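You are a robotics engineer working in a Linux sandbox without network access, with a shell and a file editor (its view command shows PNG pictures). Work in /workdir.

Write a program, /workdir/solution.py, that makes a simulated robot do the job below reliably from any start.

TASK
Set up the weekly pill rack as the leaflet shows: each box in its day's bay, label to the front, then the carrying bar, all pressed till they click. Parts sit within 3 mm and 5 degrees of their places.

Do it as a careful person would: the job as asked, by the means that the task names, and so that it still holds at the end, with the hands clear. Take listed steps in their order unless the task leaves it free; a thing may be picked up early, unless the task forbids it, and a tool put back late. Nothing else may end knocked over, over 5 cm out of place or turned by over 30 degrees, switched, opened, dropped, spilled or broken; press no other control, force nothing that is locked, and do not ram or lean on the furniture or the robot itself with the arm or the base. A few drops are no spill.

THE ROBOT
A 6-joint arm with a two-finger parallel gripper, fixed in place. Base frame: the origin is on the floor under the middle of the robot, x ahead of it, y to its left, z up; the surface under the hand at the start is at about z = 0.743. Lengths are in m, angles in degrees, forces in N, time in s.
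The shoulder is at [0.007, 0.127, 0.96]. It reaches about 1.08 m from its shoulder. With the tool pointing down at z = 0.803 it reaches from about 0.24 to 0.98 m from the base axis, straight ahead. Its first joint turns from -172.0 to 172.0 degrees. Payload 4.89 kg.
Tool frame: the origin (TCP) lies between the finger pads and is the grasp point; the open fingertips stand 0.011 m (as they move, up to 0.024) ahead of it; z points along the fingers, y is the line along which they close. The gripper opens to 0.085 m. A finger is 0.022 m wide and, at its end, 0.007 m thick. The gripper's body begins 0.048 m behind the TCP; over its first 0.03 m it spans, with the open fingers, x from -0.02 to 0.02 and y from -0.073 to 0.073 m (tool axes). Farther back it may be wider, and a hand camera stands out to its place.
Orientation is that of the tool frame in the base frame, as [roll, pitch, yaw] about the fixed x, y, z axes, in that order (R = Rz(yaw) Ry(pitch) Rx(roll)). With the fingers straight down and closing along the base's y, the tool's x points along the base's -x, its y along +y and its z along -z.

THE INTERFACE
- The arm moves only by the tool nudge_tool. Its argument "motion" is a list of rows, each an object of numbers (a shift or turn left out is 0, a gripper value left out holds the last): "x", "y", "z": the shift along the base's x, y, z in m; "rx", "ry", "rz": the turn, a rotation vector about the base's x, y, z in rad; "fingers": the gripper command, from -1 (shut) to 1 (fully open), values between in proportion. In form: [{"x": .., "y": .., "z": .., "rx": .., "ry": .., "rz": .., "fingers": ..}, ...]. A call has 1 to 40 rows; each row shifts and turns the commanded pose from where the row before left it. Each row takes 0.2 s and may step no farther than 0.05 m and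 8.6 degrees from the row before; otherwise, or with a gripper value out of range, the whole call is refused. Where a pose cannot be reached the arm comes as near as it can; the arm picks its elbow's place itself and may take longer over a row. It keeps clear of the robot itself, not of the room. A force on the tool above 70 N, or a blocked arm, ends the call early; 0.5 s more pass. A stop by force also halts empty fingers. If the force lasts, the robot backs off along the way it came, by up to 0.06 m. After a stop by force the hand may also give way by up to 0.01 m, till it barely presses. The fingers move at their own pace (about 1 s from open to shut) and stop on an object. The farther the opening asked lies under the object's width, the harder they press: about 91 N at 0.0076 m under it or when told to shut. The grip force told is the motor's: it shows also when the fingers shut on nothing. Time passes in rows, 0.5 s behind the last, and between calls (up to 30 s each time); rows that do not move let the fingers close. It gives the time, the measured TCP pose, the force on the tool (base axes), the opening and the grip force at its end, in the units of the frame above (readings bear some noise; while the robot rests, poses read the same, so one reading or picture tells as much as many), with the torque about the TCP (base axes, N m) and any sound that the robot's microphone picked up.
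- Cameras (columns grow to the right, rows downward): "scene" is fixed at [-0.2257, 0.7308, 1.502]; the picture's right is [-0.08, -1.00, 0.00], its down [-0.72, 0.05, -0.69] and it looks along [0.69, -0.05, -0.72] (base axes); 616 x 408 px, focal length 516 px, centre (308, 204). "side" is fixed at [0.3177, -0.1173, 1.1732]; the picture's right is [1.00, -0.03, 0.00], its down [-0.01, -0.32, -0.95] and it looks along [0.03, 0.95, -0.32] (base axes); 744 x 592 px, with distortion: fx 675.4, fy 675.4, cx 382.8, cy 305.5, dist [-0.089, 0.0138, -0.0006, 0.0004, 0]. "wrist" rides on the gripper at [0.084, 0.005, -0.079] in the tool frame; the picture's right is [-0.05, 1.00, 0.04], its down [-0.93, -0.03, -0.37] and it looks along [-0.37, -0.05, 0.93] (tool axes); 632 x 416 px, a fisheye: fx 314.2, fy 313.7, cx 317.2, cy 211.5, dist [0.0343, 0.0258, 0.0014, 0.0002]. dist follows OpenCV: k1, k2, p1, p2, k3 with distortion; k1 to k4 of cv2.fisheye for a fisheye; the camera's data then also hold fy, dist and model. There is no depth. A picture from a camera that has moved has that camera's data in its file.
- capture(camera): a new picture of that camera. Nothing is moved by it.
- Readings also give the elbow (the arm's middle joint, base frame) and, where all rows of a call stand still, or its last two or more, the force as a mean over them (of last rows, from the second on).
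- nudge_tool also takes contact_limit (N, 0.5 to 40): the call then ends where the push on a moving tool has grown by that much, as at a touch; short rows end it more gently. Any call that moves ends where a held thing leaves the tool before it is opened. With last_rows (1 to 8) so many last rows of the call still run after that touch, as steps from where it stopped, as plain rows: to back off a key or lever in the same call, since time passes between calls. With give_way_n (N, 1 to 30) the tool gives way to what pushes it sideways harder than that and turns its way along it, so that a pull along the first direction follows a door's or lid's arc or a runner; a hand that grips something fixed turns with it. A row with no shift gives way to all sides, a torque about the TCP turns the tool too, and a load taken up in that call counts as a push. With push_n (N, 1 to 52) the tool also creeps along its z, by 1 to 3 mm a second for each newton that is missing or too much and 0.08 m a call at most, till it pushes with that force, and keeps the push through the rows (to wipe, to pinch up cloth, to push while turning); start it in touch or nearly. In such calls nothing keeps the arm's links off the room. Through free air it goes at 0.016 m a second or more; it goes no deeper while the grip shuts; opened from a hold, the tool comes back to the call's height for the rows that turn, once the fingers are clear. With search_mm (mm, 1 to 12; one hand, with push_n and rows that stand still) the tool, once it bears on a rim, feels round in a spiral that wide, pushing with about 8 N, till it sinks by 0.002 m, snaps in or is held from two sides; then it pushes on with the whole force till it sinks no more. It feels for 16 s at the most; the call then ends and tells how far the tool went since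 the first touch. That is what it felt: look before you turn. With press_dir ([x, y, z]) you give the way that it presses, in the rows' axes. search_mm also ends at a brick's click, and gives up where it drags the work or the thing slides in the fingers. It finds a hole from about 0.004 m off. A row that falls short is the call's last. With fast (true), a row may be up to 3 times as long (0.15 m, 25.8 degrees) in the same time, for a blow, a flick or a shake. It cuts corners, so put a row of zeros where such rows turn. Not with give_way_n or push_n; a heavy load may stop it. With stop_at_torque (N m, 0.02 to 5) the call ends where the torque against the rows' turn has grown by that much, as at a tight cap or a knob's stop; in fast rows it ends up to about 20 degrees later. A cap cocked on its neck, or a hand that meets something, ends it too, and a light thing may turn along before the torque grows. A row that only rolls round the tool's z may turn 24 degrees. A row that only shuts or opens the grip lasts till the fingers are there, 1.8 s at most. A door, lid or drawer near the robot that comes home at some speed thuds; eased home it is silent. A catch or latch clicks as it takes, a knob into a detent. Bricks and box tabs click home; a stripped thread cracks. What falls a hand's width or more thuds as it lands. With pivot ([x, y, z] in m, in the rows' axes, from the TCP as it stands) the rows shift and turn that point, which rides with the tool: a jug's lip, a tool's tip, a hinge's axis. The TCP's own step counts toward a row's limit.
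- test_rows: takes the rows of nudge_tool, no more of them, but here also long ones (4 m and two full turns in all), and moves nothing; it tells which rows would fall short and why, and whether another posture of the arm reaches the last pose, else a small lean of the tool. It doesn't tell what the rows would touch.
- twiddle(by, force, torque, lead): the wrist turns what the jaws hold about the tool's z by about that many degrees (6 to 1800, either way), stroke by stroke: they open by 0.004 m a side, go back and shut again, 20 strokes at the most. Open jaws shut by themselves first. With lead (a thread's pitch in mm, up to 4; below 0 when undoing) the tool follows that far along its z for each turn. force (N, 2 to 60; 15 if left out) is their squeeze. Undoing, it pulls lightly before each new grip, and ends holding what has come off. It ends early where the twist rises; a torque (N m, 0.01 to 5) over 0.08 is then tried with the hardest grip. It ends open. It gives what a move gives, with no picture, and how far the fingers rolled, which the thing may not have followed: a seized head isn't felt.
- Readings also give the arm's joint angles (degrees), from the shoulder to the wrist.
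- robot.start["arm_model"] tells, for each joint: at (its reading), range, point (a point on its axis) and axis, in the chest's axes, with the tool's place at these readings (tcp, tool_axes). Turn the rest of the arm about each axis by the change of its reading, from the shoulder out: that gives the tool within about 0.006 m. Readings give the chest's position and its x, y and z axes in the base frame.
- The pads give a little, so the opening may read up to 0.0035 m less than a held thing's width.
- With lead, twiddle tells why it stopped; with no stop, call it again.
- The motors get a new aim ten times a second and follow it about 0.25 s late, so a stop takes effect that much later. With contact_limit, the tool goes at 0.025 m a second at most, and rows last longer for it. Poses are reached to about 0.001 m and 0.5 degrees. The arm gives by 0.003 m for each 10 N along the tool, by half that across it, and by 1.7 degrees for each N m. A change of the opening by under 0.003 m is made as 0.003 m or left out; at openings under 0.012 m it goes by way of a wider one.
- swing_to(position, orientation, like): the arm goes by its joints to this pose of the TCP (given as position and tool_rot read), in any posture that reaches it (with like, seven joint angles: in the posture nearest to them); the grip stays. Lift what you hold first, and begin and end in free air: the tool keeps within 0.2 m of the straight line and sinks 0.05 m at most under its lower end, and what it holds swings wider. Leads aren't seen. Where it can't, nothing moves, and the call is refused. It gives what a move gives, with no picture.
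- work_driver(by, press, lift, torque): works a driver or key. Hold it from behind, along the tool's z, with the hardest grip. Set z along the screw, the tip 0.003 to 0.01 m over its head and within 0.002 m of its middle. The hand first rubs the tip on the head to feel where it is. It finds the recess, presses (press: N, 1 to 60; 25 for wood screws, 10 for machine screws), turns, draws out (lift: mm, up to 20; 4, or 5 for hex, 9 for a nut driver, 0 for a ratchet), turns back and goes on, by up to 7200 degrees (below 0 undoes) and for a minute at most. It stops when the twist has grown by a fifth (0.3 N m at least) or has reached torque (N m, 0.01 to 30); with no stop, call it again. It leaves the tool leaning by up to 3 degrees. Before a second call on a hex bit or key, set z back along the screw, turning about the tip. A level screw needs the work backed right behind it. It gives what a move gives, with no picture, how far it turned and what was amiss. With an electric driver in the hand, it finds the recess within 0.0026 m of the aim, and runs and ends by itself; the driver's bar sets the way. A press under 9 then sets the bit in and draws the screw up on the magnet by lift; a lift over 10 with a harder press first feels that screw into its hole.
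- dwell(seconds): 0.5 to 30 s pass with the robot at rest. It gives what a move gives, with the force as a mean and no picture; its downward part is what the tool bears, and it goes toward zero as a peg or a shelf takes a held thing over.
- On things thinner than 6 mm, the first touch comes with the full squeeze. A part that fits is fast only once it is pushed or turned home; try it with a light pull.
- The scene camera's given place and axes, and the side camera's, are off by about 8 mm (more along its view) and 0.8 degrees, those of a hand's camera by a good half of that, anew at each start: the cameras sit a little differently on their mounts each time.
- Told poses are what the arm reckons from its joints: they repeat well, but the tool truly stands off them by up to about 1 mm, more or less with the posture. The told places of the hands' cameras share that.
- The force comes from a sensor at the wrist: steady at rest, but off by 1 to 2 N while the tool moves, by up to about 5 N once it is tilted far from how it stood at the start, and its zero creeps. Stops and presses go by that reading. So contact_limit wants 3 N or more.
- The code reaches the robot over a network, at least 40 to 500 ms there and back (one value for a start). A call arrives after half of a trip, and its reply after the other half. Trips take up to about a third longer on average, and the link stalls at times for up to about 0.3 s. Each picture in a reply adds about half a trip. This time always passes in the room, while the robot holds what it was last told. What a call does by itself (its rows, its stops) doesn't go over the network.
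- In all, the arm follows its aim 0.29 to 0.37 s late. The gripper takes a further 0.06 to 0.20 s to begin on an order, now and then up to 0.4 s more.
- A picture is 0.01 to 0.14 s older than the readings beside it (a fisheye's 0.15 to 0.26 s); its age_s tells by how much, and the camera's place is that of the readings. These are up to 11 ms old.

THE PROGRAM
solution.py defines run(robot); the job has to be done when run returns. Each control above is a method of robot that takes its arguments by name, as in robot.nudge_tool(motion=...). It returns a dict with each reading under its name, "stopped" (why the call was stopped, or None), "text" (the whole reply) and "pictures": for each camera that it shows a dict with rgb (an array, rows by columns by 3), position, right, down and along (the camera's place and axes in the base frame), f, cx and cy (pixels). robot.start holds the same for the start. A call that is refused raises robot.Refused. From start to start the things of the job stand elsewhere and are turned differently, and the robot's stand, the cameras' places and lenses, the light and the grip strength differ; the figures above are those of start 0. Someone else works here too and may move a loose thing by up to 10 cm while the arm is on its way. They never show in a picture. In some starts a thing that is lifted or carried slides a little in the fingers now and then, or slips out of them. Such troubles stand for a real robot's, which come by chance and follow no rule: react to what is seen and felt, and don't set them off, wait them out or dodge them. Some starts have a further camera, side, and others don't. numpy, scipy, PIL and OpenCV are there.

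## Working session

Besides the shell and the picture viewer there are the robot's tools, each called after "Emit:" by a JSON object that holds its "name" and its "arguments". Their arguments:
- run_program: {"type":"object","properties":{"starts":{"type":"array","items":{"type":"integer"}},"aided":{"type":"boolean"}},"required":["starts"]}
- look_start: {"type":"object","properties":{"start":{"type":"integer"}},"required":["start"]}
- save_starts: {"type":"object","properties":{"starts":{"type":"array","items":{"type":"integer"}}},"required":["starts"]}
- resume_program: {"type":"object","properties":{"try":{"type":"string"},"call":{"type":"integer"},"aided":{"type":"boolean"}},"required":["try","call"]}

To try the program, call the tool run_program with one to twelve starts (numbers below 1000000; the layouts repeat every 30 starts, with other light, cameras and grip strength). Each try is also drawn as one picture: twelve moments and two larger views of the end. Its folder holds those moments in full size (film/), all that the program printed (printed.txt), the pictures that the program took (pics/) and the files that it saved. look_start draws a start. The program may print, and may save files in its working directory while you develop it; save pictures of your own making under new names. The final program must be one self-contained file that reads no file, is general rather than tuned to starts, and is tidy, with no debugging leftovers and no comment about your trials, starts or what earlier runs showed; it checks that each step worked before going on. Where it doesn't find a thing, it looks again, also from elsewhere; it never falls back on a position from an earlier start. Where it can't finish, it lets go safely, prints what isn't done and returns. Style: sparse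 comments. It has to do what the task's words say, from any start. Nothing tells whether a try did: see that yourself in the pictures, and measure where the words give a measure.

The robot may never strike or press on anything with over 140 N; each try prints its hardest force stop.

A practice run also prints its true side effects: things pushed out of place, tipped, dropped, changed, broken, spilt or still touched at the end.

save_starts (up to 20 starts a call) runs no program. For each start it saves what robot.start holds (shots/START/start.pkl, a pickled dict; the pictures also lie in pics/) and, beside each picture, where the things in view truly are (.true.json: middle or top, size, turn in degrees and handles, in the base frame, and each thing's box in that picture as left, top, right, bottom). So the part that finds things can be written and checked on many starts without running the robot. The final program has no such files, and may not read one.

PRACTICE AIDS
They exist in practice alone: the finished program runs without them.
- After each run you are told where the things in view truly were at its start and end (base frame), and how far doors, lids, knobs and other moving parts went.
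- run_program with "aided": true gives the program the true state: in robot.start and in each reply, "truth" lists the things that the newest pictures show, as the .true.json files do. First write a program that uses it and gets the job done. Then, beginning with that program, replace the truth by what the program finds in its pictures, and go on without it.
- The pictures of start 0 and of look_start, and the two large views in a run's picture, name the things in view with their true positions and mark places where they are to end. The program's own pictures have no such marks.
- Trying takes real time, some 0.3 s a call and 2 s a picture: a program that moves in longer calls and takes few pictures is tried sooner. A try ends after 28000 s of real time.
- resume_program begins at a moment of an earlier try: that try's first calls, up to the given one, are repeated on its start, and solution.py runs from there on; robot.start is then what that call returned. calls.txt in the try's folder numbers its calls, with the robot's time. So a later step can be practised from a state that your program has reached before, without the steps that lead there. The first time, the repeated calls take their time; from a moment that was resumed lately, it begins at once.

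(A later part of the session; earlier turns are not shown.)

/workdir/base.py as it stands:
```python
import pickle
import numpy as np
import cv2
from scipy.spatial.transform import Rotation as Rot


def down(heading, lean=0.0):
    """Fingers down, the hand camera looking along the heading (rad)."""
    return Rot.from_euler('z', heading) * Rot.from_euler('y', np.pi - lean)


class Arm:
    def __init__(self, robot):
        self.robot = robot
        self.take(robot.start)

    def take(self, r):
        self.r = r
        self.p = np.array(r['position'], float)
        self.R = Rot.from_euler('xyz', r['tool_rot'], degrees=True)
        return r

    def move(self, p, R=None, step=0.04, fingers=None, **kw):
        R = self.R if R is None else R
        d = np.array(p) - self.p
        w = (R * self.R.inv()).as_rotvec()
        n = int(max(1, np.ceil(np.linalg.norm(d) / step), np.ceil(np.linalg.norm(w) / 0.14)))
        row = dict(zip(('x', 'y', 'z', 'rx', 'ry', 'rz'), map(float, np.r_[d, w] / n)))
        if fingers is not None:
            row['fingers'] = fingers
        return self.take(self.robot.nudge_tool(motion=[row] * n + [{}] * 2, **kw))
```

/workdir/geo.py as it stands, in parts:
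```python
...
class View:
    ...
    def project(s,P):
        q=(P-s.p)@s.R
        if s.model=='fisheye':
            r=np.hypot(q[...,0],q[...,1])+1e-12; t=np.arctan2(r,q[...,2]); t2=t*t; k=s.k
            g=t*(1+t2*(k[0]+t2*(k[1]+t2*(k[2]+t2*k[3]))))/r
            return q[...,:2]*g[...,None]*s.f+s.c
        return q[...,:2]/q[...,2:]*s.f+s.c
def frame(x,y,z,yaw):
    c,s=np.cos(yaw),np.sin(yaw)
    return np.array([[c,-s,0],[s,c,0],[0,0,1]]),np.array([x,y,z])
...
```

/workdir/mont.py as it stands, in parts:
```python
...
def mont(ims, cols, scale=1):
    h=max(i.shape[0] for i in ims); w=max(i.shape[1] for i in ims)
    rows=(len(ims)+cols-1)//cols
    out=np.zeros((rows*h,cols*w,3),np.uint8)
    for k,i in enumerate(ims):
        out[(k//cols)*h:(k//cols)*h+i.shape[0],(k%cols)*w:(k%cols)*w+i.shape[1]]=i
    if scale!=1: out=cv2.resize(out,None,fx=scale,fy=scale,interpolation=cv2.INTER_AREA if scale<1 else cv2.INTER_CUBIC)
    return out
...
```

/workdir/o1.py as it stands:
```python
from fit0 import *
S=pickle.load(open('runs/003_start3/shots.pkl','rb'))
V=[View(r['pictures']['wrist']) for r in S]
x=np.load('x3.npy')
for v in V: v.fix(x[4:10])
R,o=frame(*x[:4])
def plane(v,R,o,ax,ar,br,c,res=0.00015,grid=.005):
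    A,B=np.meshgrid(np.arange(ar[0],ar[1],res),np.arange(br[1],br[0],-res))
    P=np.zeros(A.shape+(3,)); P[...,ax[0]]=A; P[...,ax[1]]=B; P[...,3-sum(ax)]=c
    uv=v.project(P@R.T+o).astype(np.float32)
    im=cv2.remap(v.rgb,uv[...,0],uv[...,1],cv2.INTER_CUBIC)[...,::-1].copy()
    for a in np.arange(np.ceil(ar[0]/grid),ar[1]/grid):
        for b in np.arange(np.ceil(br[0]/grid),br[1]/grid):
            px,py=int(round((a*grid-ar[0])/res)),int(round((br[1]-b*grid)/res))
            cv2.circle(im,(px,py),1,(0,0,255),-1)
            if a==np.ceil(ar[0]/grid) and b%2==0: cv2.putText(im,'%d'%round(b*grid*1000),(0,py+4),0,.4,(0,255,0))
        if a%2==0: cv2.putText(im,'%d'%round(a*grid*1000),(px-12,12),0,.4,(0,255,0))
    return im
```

View /workdir/tmp/a.png

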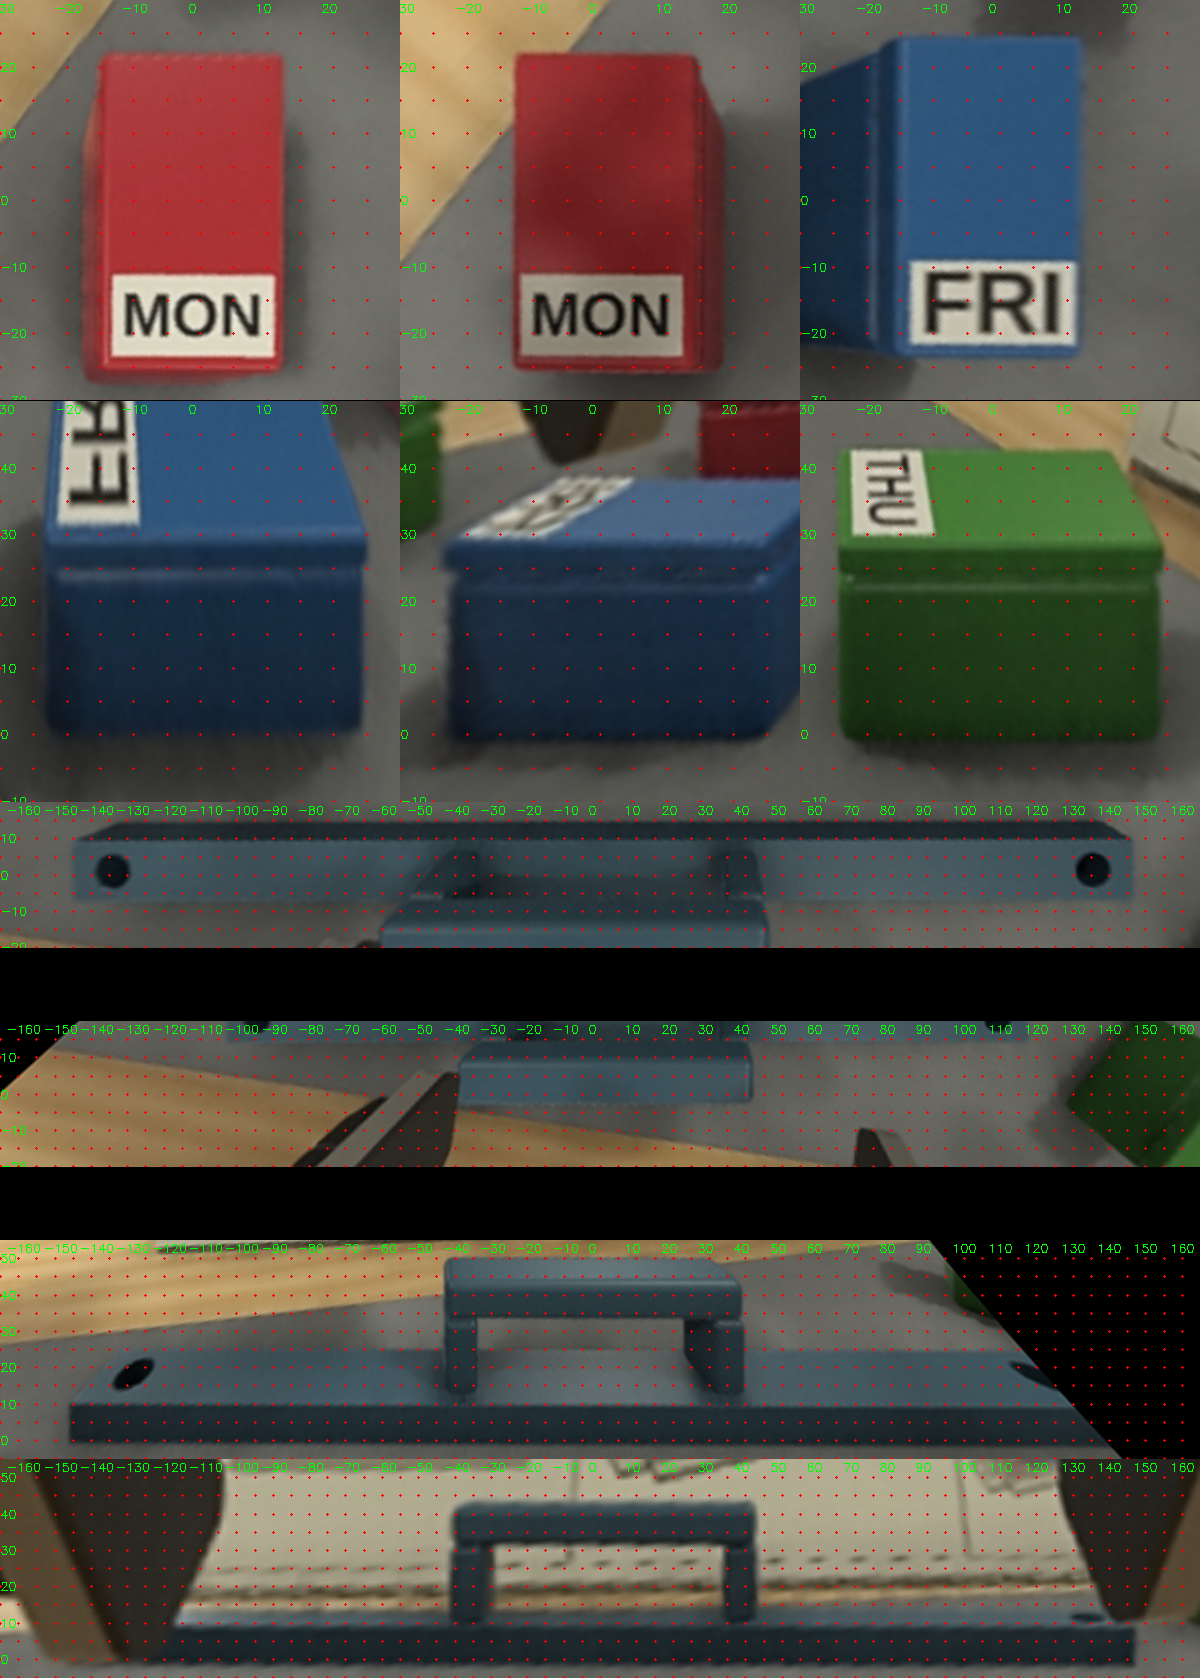

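```bash
cd /workdir; cat base.py - > solution.py <<'E'

def run(robot):
    a = Arm(robot)
    T = {t['name'][:3]: t for t in robot.start['truth']}
    c = np.array([.5139, .52435, .739]); yaw = np.radians(-51.39)
    ux = np.array([np.cos(yaw), np.sin(yaw), 0]); uy = np.array([-np.sin(yaw), np.cos(yaw), 0]); uz = np.array([0, 0, 1.])
    out = []
    def say(tag, r):
        a.take(r)
        skip = ('position', 'tool_rot', 'force', 'mean', 'moment', 'grip', 'grasp', 'joint', 'elbow', 'chest', 'time')
        print(tag, r['time'], r['position'], r['tool_rot'], r['force'], r['moment'], r['gripper_width'], r['grasp_force'], r['stopped'], [l for l in r['text'].split('\n') if not l.startswith(skip)], [k for k in r if not k.startswith(skip)])
    def shot():
        r = robot.capture(camera='wrist'); r.update(position=a.r['position'], tool_rot=a.r['tool_rot'], width=a.r['gripper_width']); out.append(r)
    def fing(w):
        say('fing %.4f' % w, robot.nudge_tool(motion=[{'fingers': w / .0425 - 1}, {}, {}]))
    for i, d in enumerate(['mon', 'tue', 'wed', 'thu', 'fri', 'sat', 'sun']):
        b = np.array(T[d]['centre']); b[2] = .739 + .0305
        h = np.radians(T[d]['yaw'])
        off = 0
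        h = (h - .7 + np.pi) % (2 * np.pi) + .7 - np.pi
        say('above', a.move(b + .09 * uz, down(h), fingers=.062 / .0425 - 1))
        shot()
        say('down', a.move(b + .008 * uz, down(h), contact_limit=6))
        say('fine', a.move(b + .008 * uz, down(h)))
        shot()
        fing(.045)
        say('up', a.move(b + .09 * uz, down(h)))
        shot()
        t = c + (i - 3) * .035 * ux + (.006 + .0305 + .008) * uz
        say('over', a.move(t + .08 * uz, down(yaw)))
        say('near', a.move(t + .016 * uz, down(yaw)))
        say('fine', a.move(t + .016 * uz, down(yaw)))
        print('target', t)
        shot()
        say('in', a.move(t - .002 * uz, down(yaw), step=.002, contact_limit=4))
        for f in (8, 15, 25, 35):
            r = robot.nudge_tool(motion=[{}] * 6, push_n=f)
            say('push %d' % f, r)
            if 'click' in r['text']: break
        shot()
        fing(.06)
        say('up', a.move(t + .08 * uz, down(yaw)))
        shot()
    pickle.dump(out, open('shots.pkl', 'wb'))
E
```

```text
(no output)
```

Emit:
{"name": "run_program", "arguments": {"starts": [3], "aided": true}}

```text
start 3: the program ran to its end; ended at 233 s after 147 calls; force stops 1, the hardest at 87 N; side effects: none; picture: runs/004_start3/film.png
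truly, at the start (base frame, m): monday pill box middle [0.413, 0.785, 0.754], turned -13.0 degrees; tuesday pill box middle [0.671, 0.332, 0.754], turned -84.0 degrees; wednesday pill box middle [0.774, 0.38, 0.754], turned -36.0 degrees; thursday pill box middle [0.503, 0.749, 0.754], turned -82.0 degrees; friday pill box middle [0.395, 0.677, 0.754], turned 95.0 degrees; saturday pill box middle [0.724, 0.423, 0.754], turned -2.0 degrees; sunday pill box middle [0.32, 0.714, 0.754], turned -89.0 degrees; carrying bar middle [0.626, 0.594, 0.761], turned 137.0 degrees; weighted week rack middle [0.507, 0.519, 0.765], turned -51.0 degrees; grey project board middle [0.553, 0.555, 0.735], turned -51.0 degrees
truly, at the end (base frame, m): monday pill box middle [0.45, 0.607, 0.763], turned -51.0 degrees; tuesday pill box middle [0.558, 0.472, 0.765], turned -51.0 degrees; wednesday pill box middle [0.494, 0.553, 0.763], turned -51.0 degrees; thursday pill box middle [0.515, 0.525, 0.762], turned -51.0 degrees; friday pill box middle [0.537, 0.498, 0.763], turned -51.0 degrees; saturday pill box middle [0.554, 0.482, 0.793], turned -51.0 degrees; sunday pill box middle [0.581, 0.443, 0.762], turned -51.0 degrees; carrying bar middle [0.627, 0.595, 0.761], turned 137.0 degrees; weighted week rack middle [0.508, 0.519, 0.765], turned -51.0 degrees; grey project board middle [0.554, 0.556, 0.735], turned -51.0 degrees; pill rack leaflet middle [0.75, 0.742, 0.864], turned -47.0 degrees
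', 'truth', 'pictures']
over 215.9 [0.5787, 0.4426, 0.8639] [-179.8, 0.2, 128.6] [0.2, 0.5, -0.2] [-0.05, 0.05, -0.01] 0.0491 34.5 None ['stops so far: 1, the hardest at 87 N'] ['stopped', 'text', 'stops so far', 'truth', 'pictures']
near 217.4 [0.5795, 0.4422, 0.7994] [179.8, -0.1, 128.6] [0.2, -0.4, -0.2] [0.07, 0.06, 0.01] 0.0491 34.4 None ['stops so far: 1, the hardest at 87 N'] ['stopped', 'text', 'stops so far', 'truth', 'pictures']
fine 218.7 [0.5795, 0.4422, 0.7995] [179.8, -0.1, 128.6] [0.1, -0.3, 0.0] [0.05, 0.06, 0.01] 0.0491 34.3 None ['stops so far: 1, the hardest at 87 N'] ['stopped', 'text', 'stops so far', 'truth', 'pictures']
target [0.57942168 0.44230178 0.7835    ]
in 220.8 [0.5801, 0.4428, 0.7917] [-179.8, 0.1, 128.6] [0.4, 0.2, -0.7] [0.02, 0.02, 0.0] 0.0491 34.7 stopped in row 7: the force on the tool changed by as much as was asked; the commanded pose now lies on the row's line, as far along as the tool got ['stops so far: 1, the hardest at 87 N', "stopped in row 7: the force on the tool changed by as much as was asked; the commanded pose now lies on the row's line, as far along as the tool got"] ['stopped', 'text', 'stops so far', 'stopped in row 7', 'truth', 'pictures']
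push 8 222.7 [0.5805, 0.4428, 0.7867] [180.0, 0.1, 128.6] [-0.1, 0.5, 8.4] [0.09, 0.07, 0.01] 0.0491 34.7 None ['stops so far: 1, the hardest at 87 N'] ['stopped', 'text', 'stops so far', 'truth', 'pictures']
push 15 224.6 [0.5808, 0.4432, 0.7867] [-180.0, -0.1, 128.5] [0.1, -0.4, 14.9] [0.02, 0.0, 0.01] 0.0491 34.9 None ['stops so far: 1, the hardest at 87 N'] ['stopped', 'text', 'stops so far', 'truth', 'pictures']
push 25 226.6 [0.581, 0.4435, 0.7865] [179.9, 0.0, 128.5] [-1.4, -1.8, 25.1] [-0.07, 0.13, 0.01] 0.0491 34.9 None ['stops so far: 1, the hardest at 87 N'] ['stopped', 'text', 'stops so far', 'truth', 'pictures']
push 35 228.5 [0.5806, 0.4429, 0.7854] [180.0, 0.0, 128.6] [-4.5, -3.0, 33.9] [-0.18, 0.22, 0.03] 0.0491 34.6 None ['heard: snap', 'stops so far: 1, the hardest at 87 N'] ['stopped', 'text', 'heard', 'stops so far', 'truth', 'pictures']
fing 0.0600 231.0 [0.5806, 0.4429, 0.7856] [180.0, 0.1, 128.6] [0.2, 0.1, 0.5] [0.01, 0.07, 0.0] 0.0601 0.1 None ['stops so far: 1, the hardest at 87 N'] ['stopped', 'text', 'stops so far', 'truth', 'pictures']
up 232.8 [0.578, 0.442, 0.8469] [-179.7, -0.3, 128.6] [0.8, 0.0, -0.3] [-0.01, 0.13, 0.01] 0.0601 0.1 None ['stops so far: 1, the hardest at 87 N'] ['stopped', 'text', 'stops so far', 'truth', 'pictures']
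```

```bash
cd /workdir; sed -e "s/\['stopped', 'text'.*//" -e "s/; the commanded pose now lies on the row's line, as far along as the tool got//g" -e "s/the force on the tool changed by as much as was asked/FORCE/g" -e "s/'stops so far: 1, the hardest at 87 N'//" runs/004_start3/printed.txt | head -66 | cut -c1-330
```

```text
above 3.3 [0.4122, 0.785, 0.8597] [179.9, -0.1, 167.3] [0.0, -0.6, 0.1] [0.09, 0.03, -0.01] 0.0624 0.0 None [] 
down 7.9 [0.4136, 0.7856, 0.7775] [180.0, -0.1, 166.8] [0.2, -0.3, 0.3] [0.07, 0.03, 0.0] 0.0624 0.1 None [] 
fine 9.3 [0.4131, 0.7845, 0.7776] [-180.0, 0.4, 166.8] [0.2, 0.2, 0.5] [-0.01, 0.04, 0.01] 0.0624 0.1 None [] 
fing 0.0450 11.1 [0.4131, 0.7845, 0.7777] [-180.0, 0.4, 166.8] [0.1, 0.2, 0.4] [0.02, 0.03, 0.01] 0.0491 33.6 None [] 
up 12.9 [0.4125, 0.7854, 0.8592] [180.0, -0.2, 167.3] [0.5, 0.2, -0.3] [-0.03, 0.08, -0.02] 0.0491 33.7 None [] 
over 15.1 [0.449, 0.6065, 0.8637] [180.0, 0.1, 128.4] [-0.3, 0.2, -0.3] [-0.04, -0.01, 0.01] 0.0491 33.9 None [] 
near 16.7 [0.4481, 0.6063, 0.7993] [179.9, 0.1, 128.5] [0.2, 0.1, 0.8] [0.0, 0.05, 0.03] 0.0491 33.8 None [] 
fine 18.0 [0.4481, 0.6064, 0.7992] [-179.9, -0.2, 128.8] [-0.2, -0.2, 0.7] [0.02, -0.01, 0.02] 0.0491 34.0 None [] 
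target [0.44837832 0.60639822 0.7835    ]
in 20.2 [0.4488, 0.6062, 0.7897] [-179.9, -0.2, 128.8] [0.4, 0.2, 0.8] [-0.04, 0.02, 0.01] 0.0491 33.6 stopped in row 8: FORCE ["stopped in row 8: FORCE"] 
push 8 22.2 [0.4492, 0.6064, 0.7896] [-179.9, -0.3, 128.8] [-0.3, -1.3, 6.7] [-0.02, 0.13, 0.01] 0.0491 33.8 None [] 
push 15 24.1 [0.4493, 0.6064, 0.7892] [-179.9, -0.3, 128.8] [-1.7, -2.9, 14.7] [-0.09, 0.16, 0.01] 0.0491 33.6 None [] 
push 25 26.0 [0.4492, 0.6066, 0.7891] [-180.0, -0.2, 128.8] [-1.8, -5.6, 25.0] [-0.16, 0.21, -0.01] 0.0491 34.5 None [] 
push 35 27.9 [0.4492, 0.6068, 0.7889] [179.9, -0.1, 128.8] [-3.9, -7.6, 35.4] [-0.23, 0.19, -0.04] 0.0491 34.3 None [] 
fing 0.0600 30.4 [0.4492, 0.6068, 0.7894] [-179.8, -0.2, 128.8] [0.2, 0.0, 0.8] [0.02, 0.06, 0.02] 0.0601 0.1 None [] 
up 32.0 [0.4477, 0.6058, 0.8465] [179.9, 0.2, 128.4] [0.4, 0.4, 0.1] [-0.05, 0.07, -0.01] 0.0601 0.1 None [] 
above 35.1 [0.6712, 0.332, 0.8589] [-179.9, 0.0, 96.0] [-0.1, 0.4, 0.3] [-0.04, 0.01, 0.01] 0.0632 0.2 None [] 
down 39.6 [0.6705, 0.3325, 0.7783] [-179.9, 0.0, 96.0] [0.4, -0.5, 0.6] [0.08, 0.09, 0.02] 0.0632 0.0 None [] 
fine 40.9 [0.6714, 0.3321, 0.7771] [-179.9, 0.0, 96.0] [0.1, -0.4, 0.0] [0.07, 0.05, 0.02] 0.0632 0.1 None [] 
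fing 0.0450 43.4 [0.6714, 0.3321, 0.7773] [-179.9, 0.0, 96.0] [0.1, -0.4, 0.3] [0.07, 0.05, 0.02] 0.0491 34.5 None [] 
up 45.1 [0.6709, 0.3319, 0.8594] [179.8, 0.0, 96.0] [0.4, -0.1, -0.2] [0.01, 0.07, -0.01] 0.0491 34.8 None [] 
over 47.8 [0.485, 0.5604, 0.8626] [179.8, -0.1, 126.3] [0.4, -0.3, -0.1] [0.07, 0.06, 0.02] 0.0447 0.1 stopped in row 8: the held thing left the tool; the commanded pose is now the measured one ['stopped in row 8: the held thing left the tool; the commanded pose is now the measured one'] 
near 49.3 [0.4704, 0.5789, 0.8] [-179.9, 0.1, 128.5] [0.4, -0.4, 0.4] [0.06, 0.06, 0.01] 0.0447 0.0 None [] 
fine 50.6 [0.4704, 0.5788, 0.7987] [-179.9, 0.1, 128.5] [0.0, 0.0, 0.5] [0.01, 0.02, 0.01] 0.0447 0.0 None [] 
target [0.47021888 0.57904881 0.7835    ]
in 53.7 [0.4701, 0.5786, 0.7815] [179.7, -0.2, 128.5] [0.1, 0.1, 0.5] [-0.01, 0.02, 0.01] 0.0447 0.2 None [] 
push 8 55.6 [0.4702, 0.5791, 0.7786] [-180.0, -0.2, 128.5] [-1.2, -1.4, 8.9] [-0.17, 0.22, 0.02] 0.0452 1.8 None [] 
push 15 57.5 [0.4703, 0.5791, 0.7785] [-180.0, -0.1, 128.5] [-2.3, -2.8, 15.1] [-0.21, 0.3, 0.01] 0.0452 3.3 None [] 
push 25 59.5 [0.4705, 0.5793, 0.7784] [-179.9, -0.1, 128.5] [-5.0, -5.0, 25.7] [-0.35, 0.35, 0.0] 0.0455 6.8 None [] 
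push 35 62.0 [0.4756, 0.5834, 0.7757] [177.8, -0.3, 128.5] [6.6, 5.6, 24.3] [0.37, -0.62, 0.01] 0.0455 9.1 None [] 
fing 0.0600 64.8 [0.4759, 0.5831, 0.777] [177.3, -0.2, 128.5] [1.2, 0.8, 2.2] [-0.04, 0.1, 0.02] 0.0603 0.0 None [] 
up 66.6 [0.4647, 0.5746, 0.8481] [-177.5, 0.0, 129.0] [0.2, 0.1, -0.2] [-0.01, 0.05, 0.01] 0.0603 0.0 None [] 
above 69.8 [0.7733, 0.3794, 0.8589] [-180.0, 0.0, 143.8] [0.0, 0.4, -0.2] [-0.06, 0.03, -0.01] 0.0632 0.0 None [] 
down 74.3 [0.7737, 0.3806, 0.7776] [-180.0, 0.0, 143.8] [0.2, -0.4, 0.8] [0.06, 0.05, 0.01] 0.0632 0.0 None [] 
fine 75.7 [0.7743, 0.3798, 0.7774] [180.0, 0.0, 144.3] [0.2, -0.2, 0.5] [0.02, 0.03, 0.0] 0.0632 0.1 None [] 
fing 0.0450 77.7 [0.7743, 0.3798, 0.7775] [180.0, 0.0, 144.3] [0.1, -0.2, 0.6] [0.02, 0.03, -0.01] 0.0491 34.3 None [] 
up 79.5 [0.7741, 0.3796, 0.8595] [-180.0, 0.0, 143.8] [0.2, 0.3, -0.5] [-0.03, 0.04, -0.02] 0.0491 34.8 None [] 
over 82.5 [0.492, 0.5518, 0.8628] [-179.9, -0.3, 129.0] [0.3, -0.4, 0.0] [0.04, 0.05, -0.01] 0.0491 34.1 None [] 
near 84.0 [0.4922, 0.5517, 0.8] [179.9, 0.2, 128.5] [0.4, 0.0, 0.2] [0.01, 0.08, 0.01] 0.0491 35.2 None [] 
fine 85.4 [0.4922, 0.5515, 0.7987] [179.9, 0.2, 128.5] [0.4, -0.2, 0.2] [0.04, 0.08, 0.0] 0.0491 34.1 None [] 
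target [0.49205944 0.55169941 0.7835    ]
in 87.9 [0.4926, 0.5515, 0.7868] [-179.9, -0.3, 128.5] [0.4, 0.2, 1.0] [-0.02, 0.07, 0.01] 0.0491 34.3 stopped in row 9: FORCE ["stopped in row 9: FORCE"] 
push 8 89.8 [0.4929, 0.5517, 0.7867] [-179.9, -0.2, 128.5] [-1.7, -1.5, 8.9] [-0.08, 0.08, 0.02] 0.0491 34.8 None [] 
push 15 91.8 [0.4929, 0.5518, 0.7866] [-179.9, -0.2, 128.5] [-2.7, -2.8, 15.3] [-0.12, 0.17, 0.03] 0.0491 35.0 None [] 
push 25 93.7 [0.493, 0.5519, 0.7865] [-179.9, -0.2, 128.6] [-5.3, -5.0, 25.8] [-0.21, 0.21, 0.06] 0.0491 35.1 None [] 
push 35 95.6 [0.493, 0.552, 0.7865] [179.9, -0.2, 128.5] [-3.4, -4.1, 33.4] [-0.23, 0.24, 0.04] 0.0491 34.9 None [] 
fing 0.0600 98.3 [0.4929, 0.552, 0.7868] [-179.9, 0.0, 128.5] [0.2, 0.0, 0.4] [-0.01, 0.05, 0.01] 0.0601 0.1 None [] 
up 99.8 [0.4913, 0.5514, 0.8466] [-179.9, 0.0, 128.5] [0.1, -0.3, -0.5] [0.06, 0.01, -0.01] 0.0601 0.2 None [] 
above 102.1 [0.5026, 0.7489, 0.859] [179.9, -0.3, 98.2] [0.3, -0.1, -0.1] [0.02, 0.04, 0.0] 0.0632 0.0 None [] 
down 106.6 [0.5026, 0.7489, 0.7784] [-179.9, 0.2, 98.3] [0.0, 0.4, 0.6] [-0.06, 0.01, 0.01] 0.0632 0.1 None [] 
fine 108.0 [0.5037, 0.7484, 0.7775] [-179.9, 0.2, 97.8] [-0.1, -0.1, 0.9] [0.0, -0.01, 0.02] 0.0632 0.0 None [] 
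fing 0.0450 110.0 [0.5035, 0.7489, 0.7773] [179.9, -0.2, 97.8] [0.0, -0.1, 0.8] [0.03, 0.0, 0.0] 0.0491 34.7 None [] 
up 111.9 [0.5025, 0.7488, 0.8596] [-179.9, 0.2, 97.8] [0.0, -0.3, -0.4] [0.06, 0.01, -0.01] 0.0491 34.7 None [] 
over 114.4 [0.5144, 0.5249, 0.863] [179.9, -0.3, 128.6] [0.0, 0.2, -0.2] [-0.02, 0.02, -0.01] 0.0491 35.0 None [] 
near 115.9 [0.5145, 0.5243, 0.7993] [179.9, 0.4, 128.6] [0.2, -0.1, 0.1] [0.01, 0.05, 0.01] 0.0491 33.9 None [] 
fine 117.2 [0.5137, 0.5246, 0.7993] [-179.8, -0.1, 128.5] [0.4, -0.3, -0.2] [0.03, 0.07, 0.01] 0.0491 34.7 None [] 
target [0.5139  0.52435 0.7835 ]
in 119.6 [0.5138, 0.5244, 0.788] [-180.0, -0.2, 128.6] [1.2, 0.7, 0.4] [0.05, 0.08, 0.01] 0.0491 34.3 stopped in row 8: FORCE ["stopped in row 8: FORCE"] 
push 8 121.5 [0.5142, 0.5244, 0.7879] [-180.0, -0.2, 128.6] [-0.6, -0.6, 9.1] [-0.04, 0.11, 0.01] 0.0491 35.0 None [] 
push 15 123.4 [0.5142, 0.5245, 0.7878] [179.7, -0.1, 128.6] [0.4, 0.1, 15.0] [-0.05, 0.11, 0.01] 0.0491 34.7 None [] 
push 25 125.3 [0.5143, 0.525, 0.7874] [179.7, -0.1, 128.6] [-1.9, -2.0, 25.7] [-0.09, 0.17, 0.01] 0.0491 35.5 None [] 
push 35 127.3 [0.514, 0.525, 0.7866] [180.0, -0.1, 128.6] [-6.0, -2.7, 34.2] [-0.26, 0.26, 0.03] 0.0491 35.1 None ['heard: snap'] 
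fing 0.0600 129.9 [0.5141, 0.525, 0.7867] [180.0, -0.1, 128.6] [-0.1, 0.1, 0.6] [-0.02, 0.01, 0.01] 0.0601 0.1 None [] 
up 131.5 [0.5134, 0.5232, 0.8475] [180.0, -0.1, 128.6] [-0.1, 0.0, -0.1] [0.0, -0.01, -0.02] 0.0601 0.1 None [] 
above 136.5 [0.3957, 0.6774, 0.8581] [-179.9, 0.0, -84.8] [0.8, -0.4, 0.0] [0.06, 0.12, 0.0] 0.0632 0.1 None [] 
down 141.0 [0.395, 0.6769, 0.7776] [-179.9, 0.0, -84.9] [0.7, 0.0, -0.1] [0.01, 0.13, 0.01] 0.0632 0.0 None [] 
```

```bash
cd /workdir; python3 - <<'E'
from o1 import *
S=pickle.load(open('runs/004_start3/shots.pkl','rb'))
cv2.imwrite('tmp/a.png',mont([S[i]['pictures']['wrist']['rgb'][...,::-1] for i in (0,1,3,4,5,21,22,23,41)],3))
E
```

```text
(no output)
```

View /workdir/tmp/a.png

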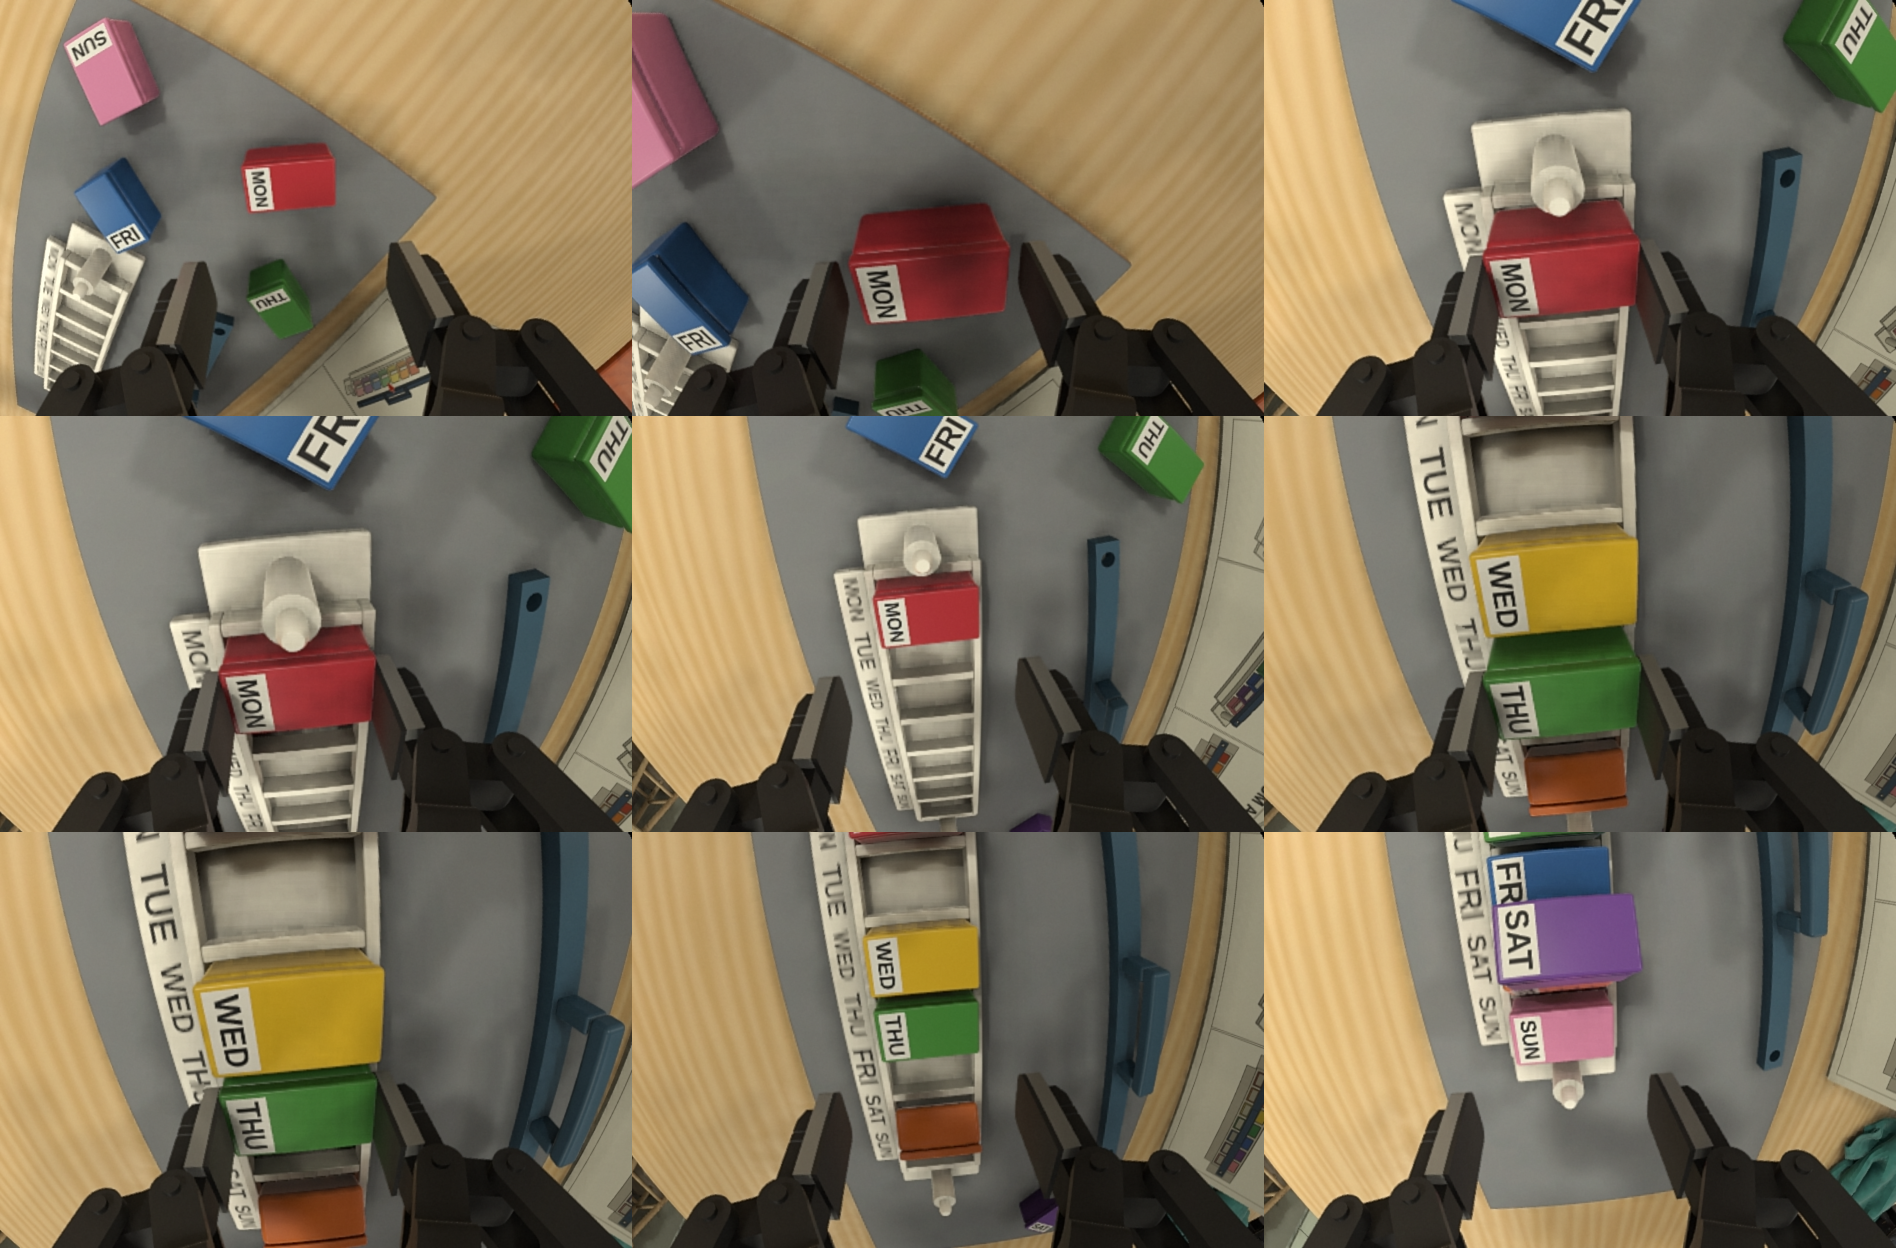

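```bash
cd /workdir; python3 - <<'E'
from o1 import *
import json
ims=[]
for s,c in ((0,'side'),(3,'side'),(7,'side'),(14,'side'),(24,'side'),(21,'scene'),(18,'scene'),(13,'scene'),(15,'scene'),(25,'scene')):
    d=pickle.load(open(f'shots/{s}/start.pkl','rb')); v=View(d['pictures'][c],d)
    u=v.project(v.tp+[0,0,.08]); sc=v.f[0]/np.linalg.norm(v.tp-v.p)*.32/300
    M=np.array([[sc,0,u[0]-150*sc],[0,sc,u[1]-150*sc]])
    ims.append(cv2.warpAffine(v.rgb[...,::-1],M,(300,300),flags=cv2.WARP_INVERSE_MAP|1))
cv2.imwrite('tmp/a.png',mont(ims,5))
for s in range(30):
    d=pickle.load(open(f'shots/{s}/start.pkl','rb')); v=View(d['pictures']['wrist'],d)
    T=json.load(open(f'shots/{s}/pics/000_scene.true.json'))['things']
    out=[]
    for i in range(7):
        R,o=frame(*T[i]['centre'],np.radians(T[i]['yaw'])); best=99
        for j in range(i+1,7):
            R2,o2=frame(*T[j]['centre'],np.radians(T[j]['yaw']))
            X,Y=np.meshgrid(np.linspace(-.5,.5,30)*T[j]['size'][0],np.linspace(-.5,.5,50)*T[j]['size'][1])
            Q=((np.c_[X.ravel(),Y.ravel(),0*X.ravel()]@R2.T+o2)-o)@R
            m=abs(Q[:,0])<.013
            if m.any(): best=min(best,(abs(Q[m,1]).min()-T[i]['size'][1]/2)*1000)
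        out.append(int(best))
    print(s,((v.p-v.tp)@v.tR).round(3),(v.R[:,2]@v.tR).round(2),(v.R[:,0]@v.tR).round(2),out)
E
```

```text
0 [ 0.084  0.005 -0.079] [-0.37 -0.05  0.93] [-0.05  1.    0.04] [86, 99, 99, 99, 99, 19, 99]
1 [ 0.081  0.002 -0.081] [-0.42 -0.    0.91] [0.06 1.   0.03] [99, 99, 72, 99, 53, 99, 99]
2 [ 0.083 -0.    -0.081] [-0.41  0.01  0.91] [-0.02  1.   -0.02] [21, 99, 74, 77, 99, 99, 99]
3 [ 0.081 -0.001 -0.079] [-0.5   0.02  0.87] [-0.07  1.   -0.07] [68, 73, 99, 99, 99, 99, 99]
4 [ 0.078  0.004 -0.077] [-0.35  0.06  0.93] [ 0.11  0.99 -0.02] [99, 17, 99, 99, 69, 99, 99]
5 [ 0.078 -0.005 -0.08 ] [-0.39 -0.06  0.92] [-0.    1.    0.07] [27, 61, 99, 50, 99, 99, 99]
6 [ 0.076 -0.003 -0.079] [-0.43  0.    0.9 ] [-0.08  1.   -0.04] [99, 65, 99, 99, 99, 99, 99]
7 [ 0.075 -0.001 -0.077] [-0.5   0.01  0.87] [-0.    1.   -0.02] [73, 99, 35, 99, 99, 99, 99]
8 [ 0.083 -0.006 -0.079] [-0.4  -0.04  0.92] [-0.09  1.    0.  ] [51, 63, 34, 99, 99, 99, 99]
9 [ 0.086 -0.001 -0.081] [-0.36  0.02  0.93] [ 0.05  1.   -0.  ] [94, 99, 99, 99, 99, 99, 99]
10 [ 0.078 -0.    -0.081] [-0.48  0.05  0.88] [-0.06  0.99 -0.09] [74, 81, 99, 99, 33, 99, 99]
11 [ 0.08  -0.001 -0.076] [-0.49 -0.06  0.87] [0.03 1.   0.08] [83, 35, 23, 60, 99, 99, 99]
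12 [ 0.083 -0.003 -0.082] [-0.47 -0.01  0.88] [0.07 1.   0.05] [99, 99, 99, 99, 64, 99, 99]
13 [ 0.082 -0.006 -0.078] [-0.4  -0.05  0.92] [0.05 1.   0.07] [75, 17, 99, 99, 99, 99, 99]
14 [ 0.081 -0.003 -0.083] [-0.38  0.03  0.93] [-0.02  1.   -0.04] [18, 99, 99, 79, 99, 42, 99]
15 [ 0.084  0.001 -0.08 ] [-0.41  0.    0.91] [0.04 1.   0.02] [99, 15, 21, 99, 99, 99, 99]
16 [ 0.081 -0.003 -0.079] [-0.38  0.01  0.92] [0.05 1.   0.01] [71, 99, 99, 99, 99, 99, 99]
17 [ 0.079 -0.    -0.076] [-0.37  0.02  0.93] [ 0.02  1.   -0.01] [36, 99, 73, 24, 87, 99, 99]
18 [ 0.083  0.    -0.082] [-0.51 -0.04  0.86] [0.04 1.   0.07] [15, 99, 66, 91, 99, 99, 99]
19 [ 0.084 -0.005 -0.078] [-0.43  0.03  0.9 ] [-0.04  1.   -0.05] [99, 87, 49, 99, 99, 99, 99]
20 [ 0.079  0.003 -0.082] [-0.46 -0.03  0.89] [-0.06  1.    0.01] [40, 99, 99, 99, 99, 99, 99]
21 [ 0.083  0.002 -0.081] [-0.38  0.02  0.93] [0.07 1.   0.01] [35, 67, 99, 16, 99, 99, 99]
22 [ 0.08   0.004 -0.078] [-0.45  0.03  0.89] [ 0.04  1.   -0.01] [99, 99, 52, 87, 99, 99, 99]
23 [ 0.078 -0.006 -0.079] [-0.35 -0.01  0.93] [-0.09  1.   -0.03] [42, 23, 65, 30, 99, 99, 99]
24 [ 0.08  -0.006 -0.077] [-0.48 -0.03  0.88] [0.02 1.   0.04] [99, 99, 99, 43, 57, 99, 99]
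25 [ 0.076  0.004 -0.076] [-0.39 -0.03  0.92] [-0.07  1.   -0.  ] [99, 99, 99, 24, 99, 99, 99]
26 [ 0.08  -0.003 -0.082] [-0.45 -0.04  0.89] [-0.07  1.    0.01] [18, 99, 99, 14, 99, 99, 99]
27 [ 0.078 -0.005 -0.076] [-0.46  0.06  0.88] [-0.06  0.99 -0.1 ] [99, 99, 99, 81, 99, 98, 99]
28 [ 0.085 -0.001 -0.082] [-0.49  0.06  0.87] [ 0.09  1.   -0.02] [80, 99, 30, 99, 99, 99, 99]
29 [ 0.077 -0.001 -0.077] [-0.36 -0.04  0.93] [-0.04  1.    0.03] [82, 52, 99, 81, 99, 99, 99]
```

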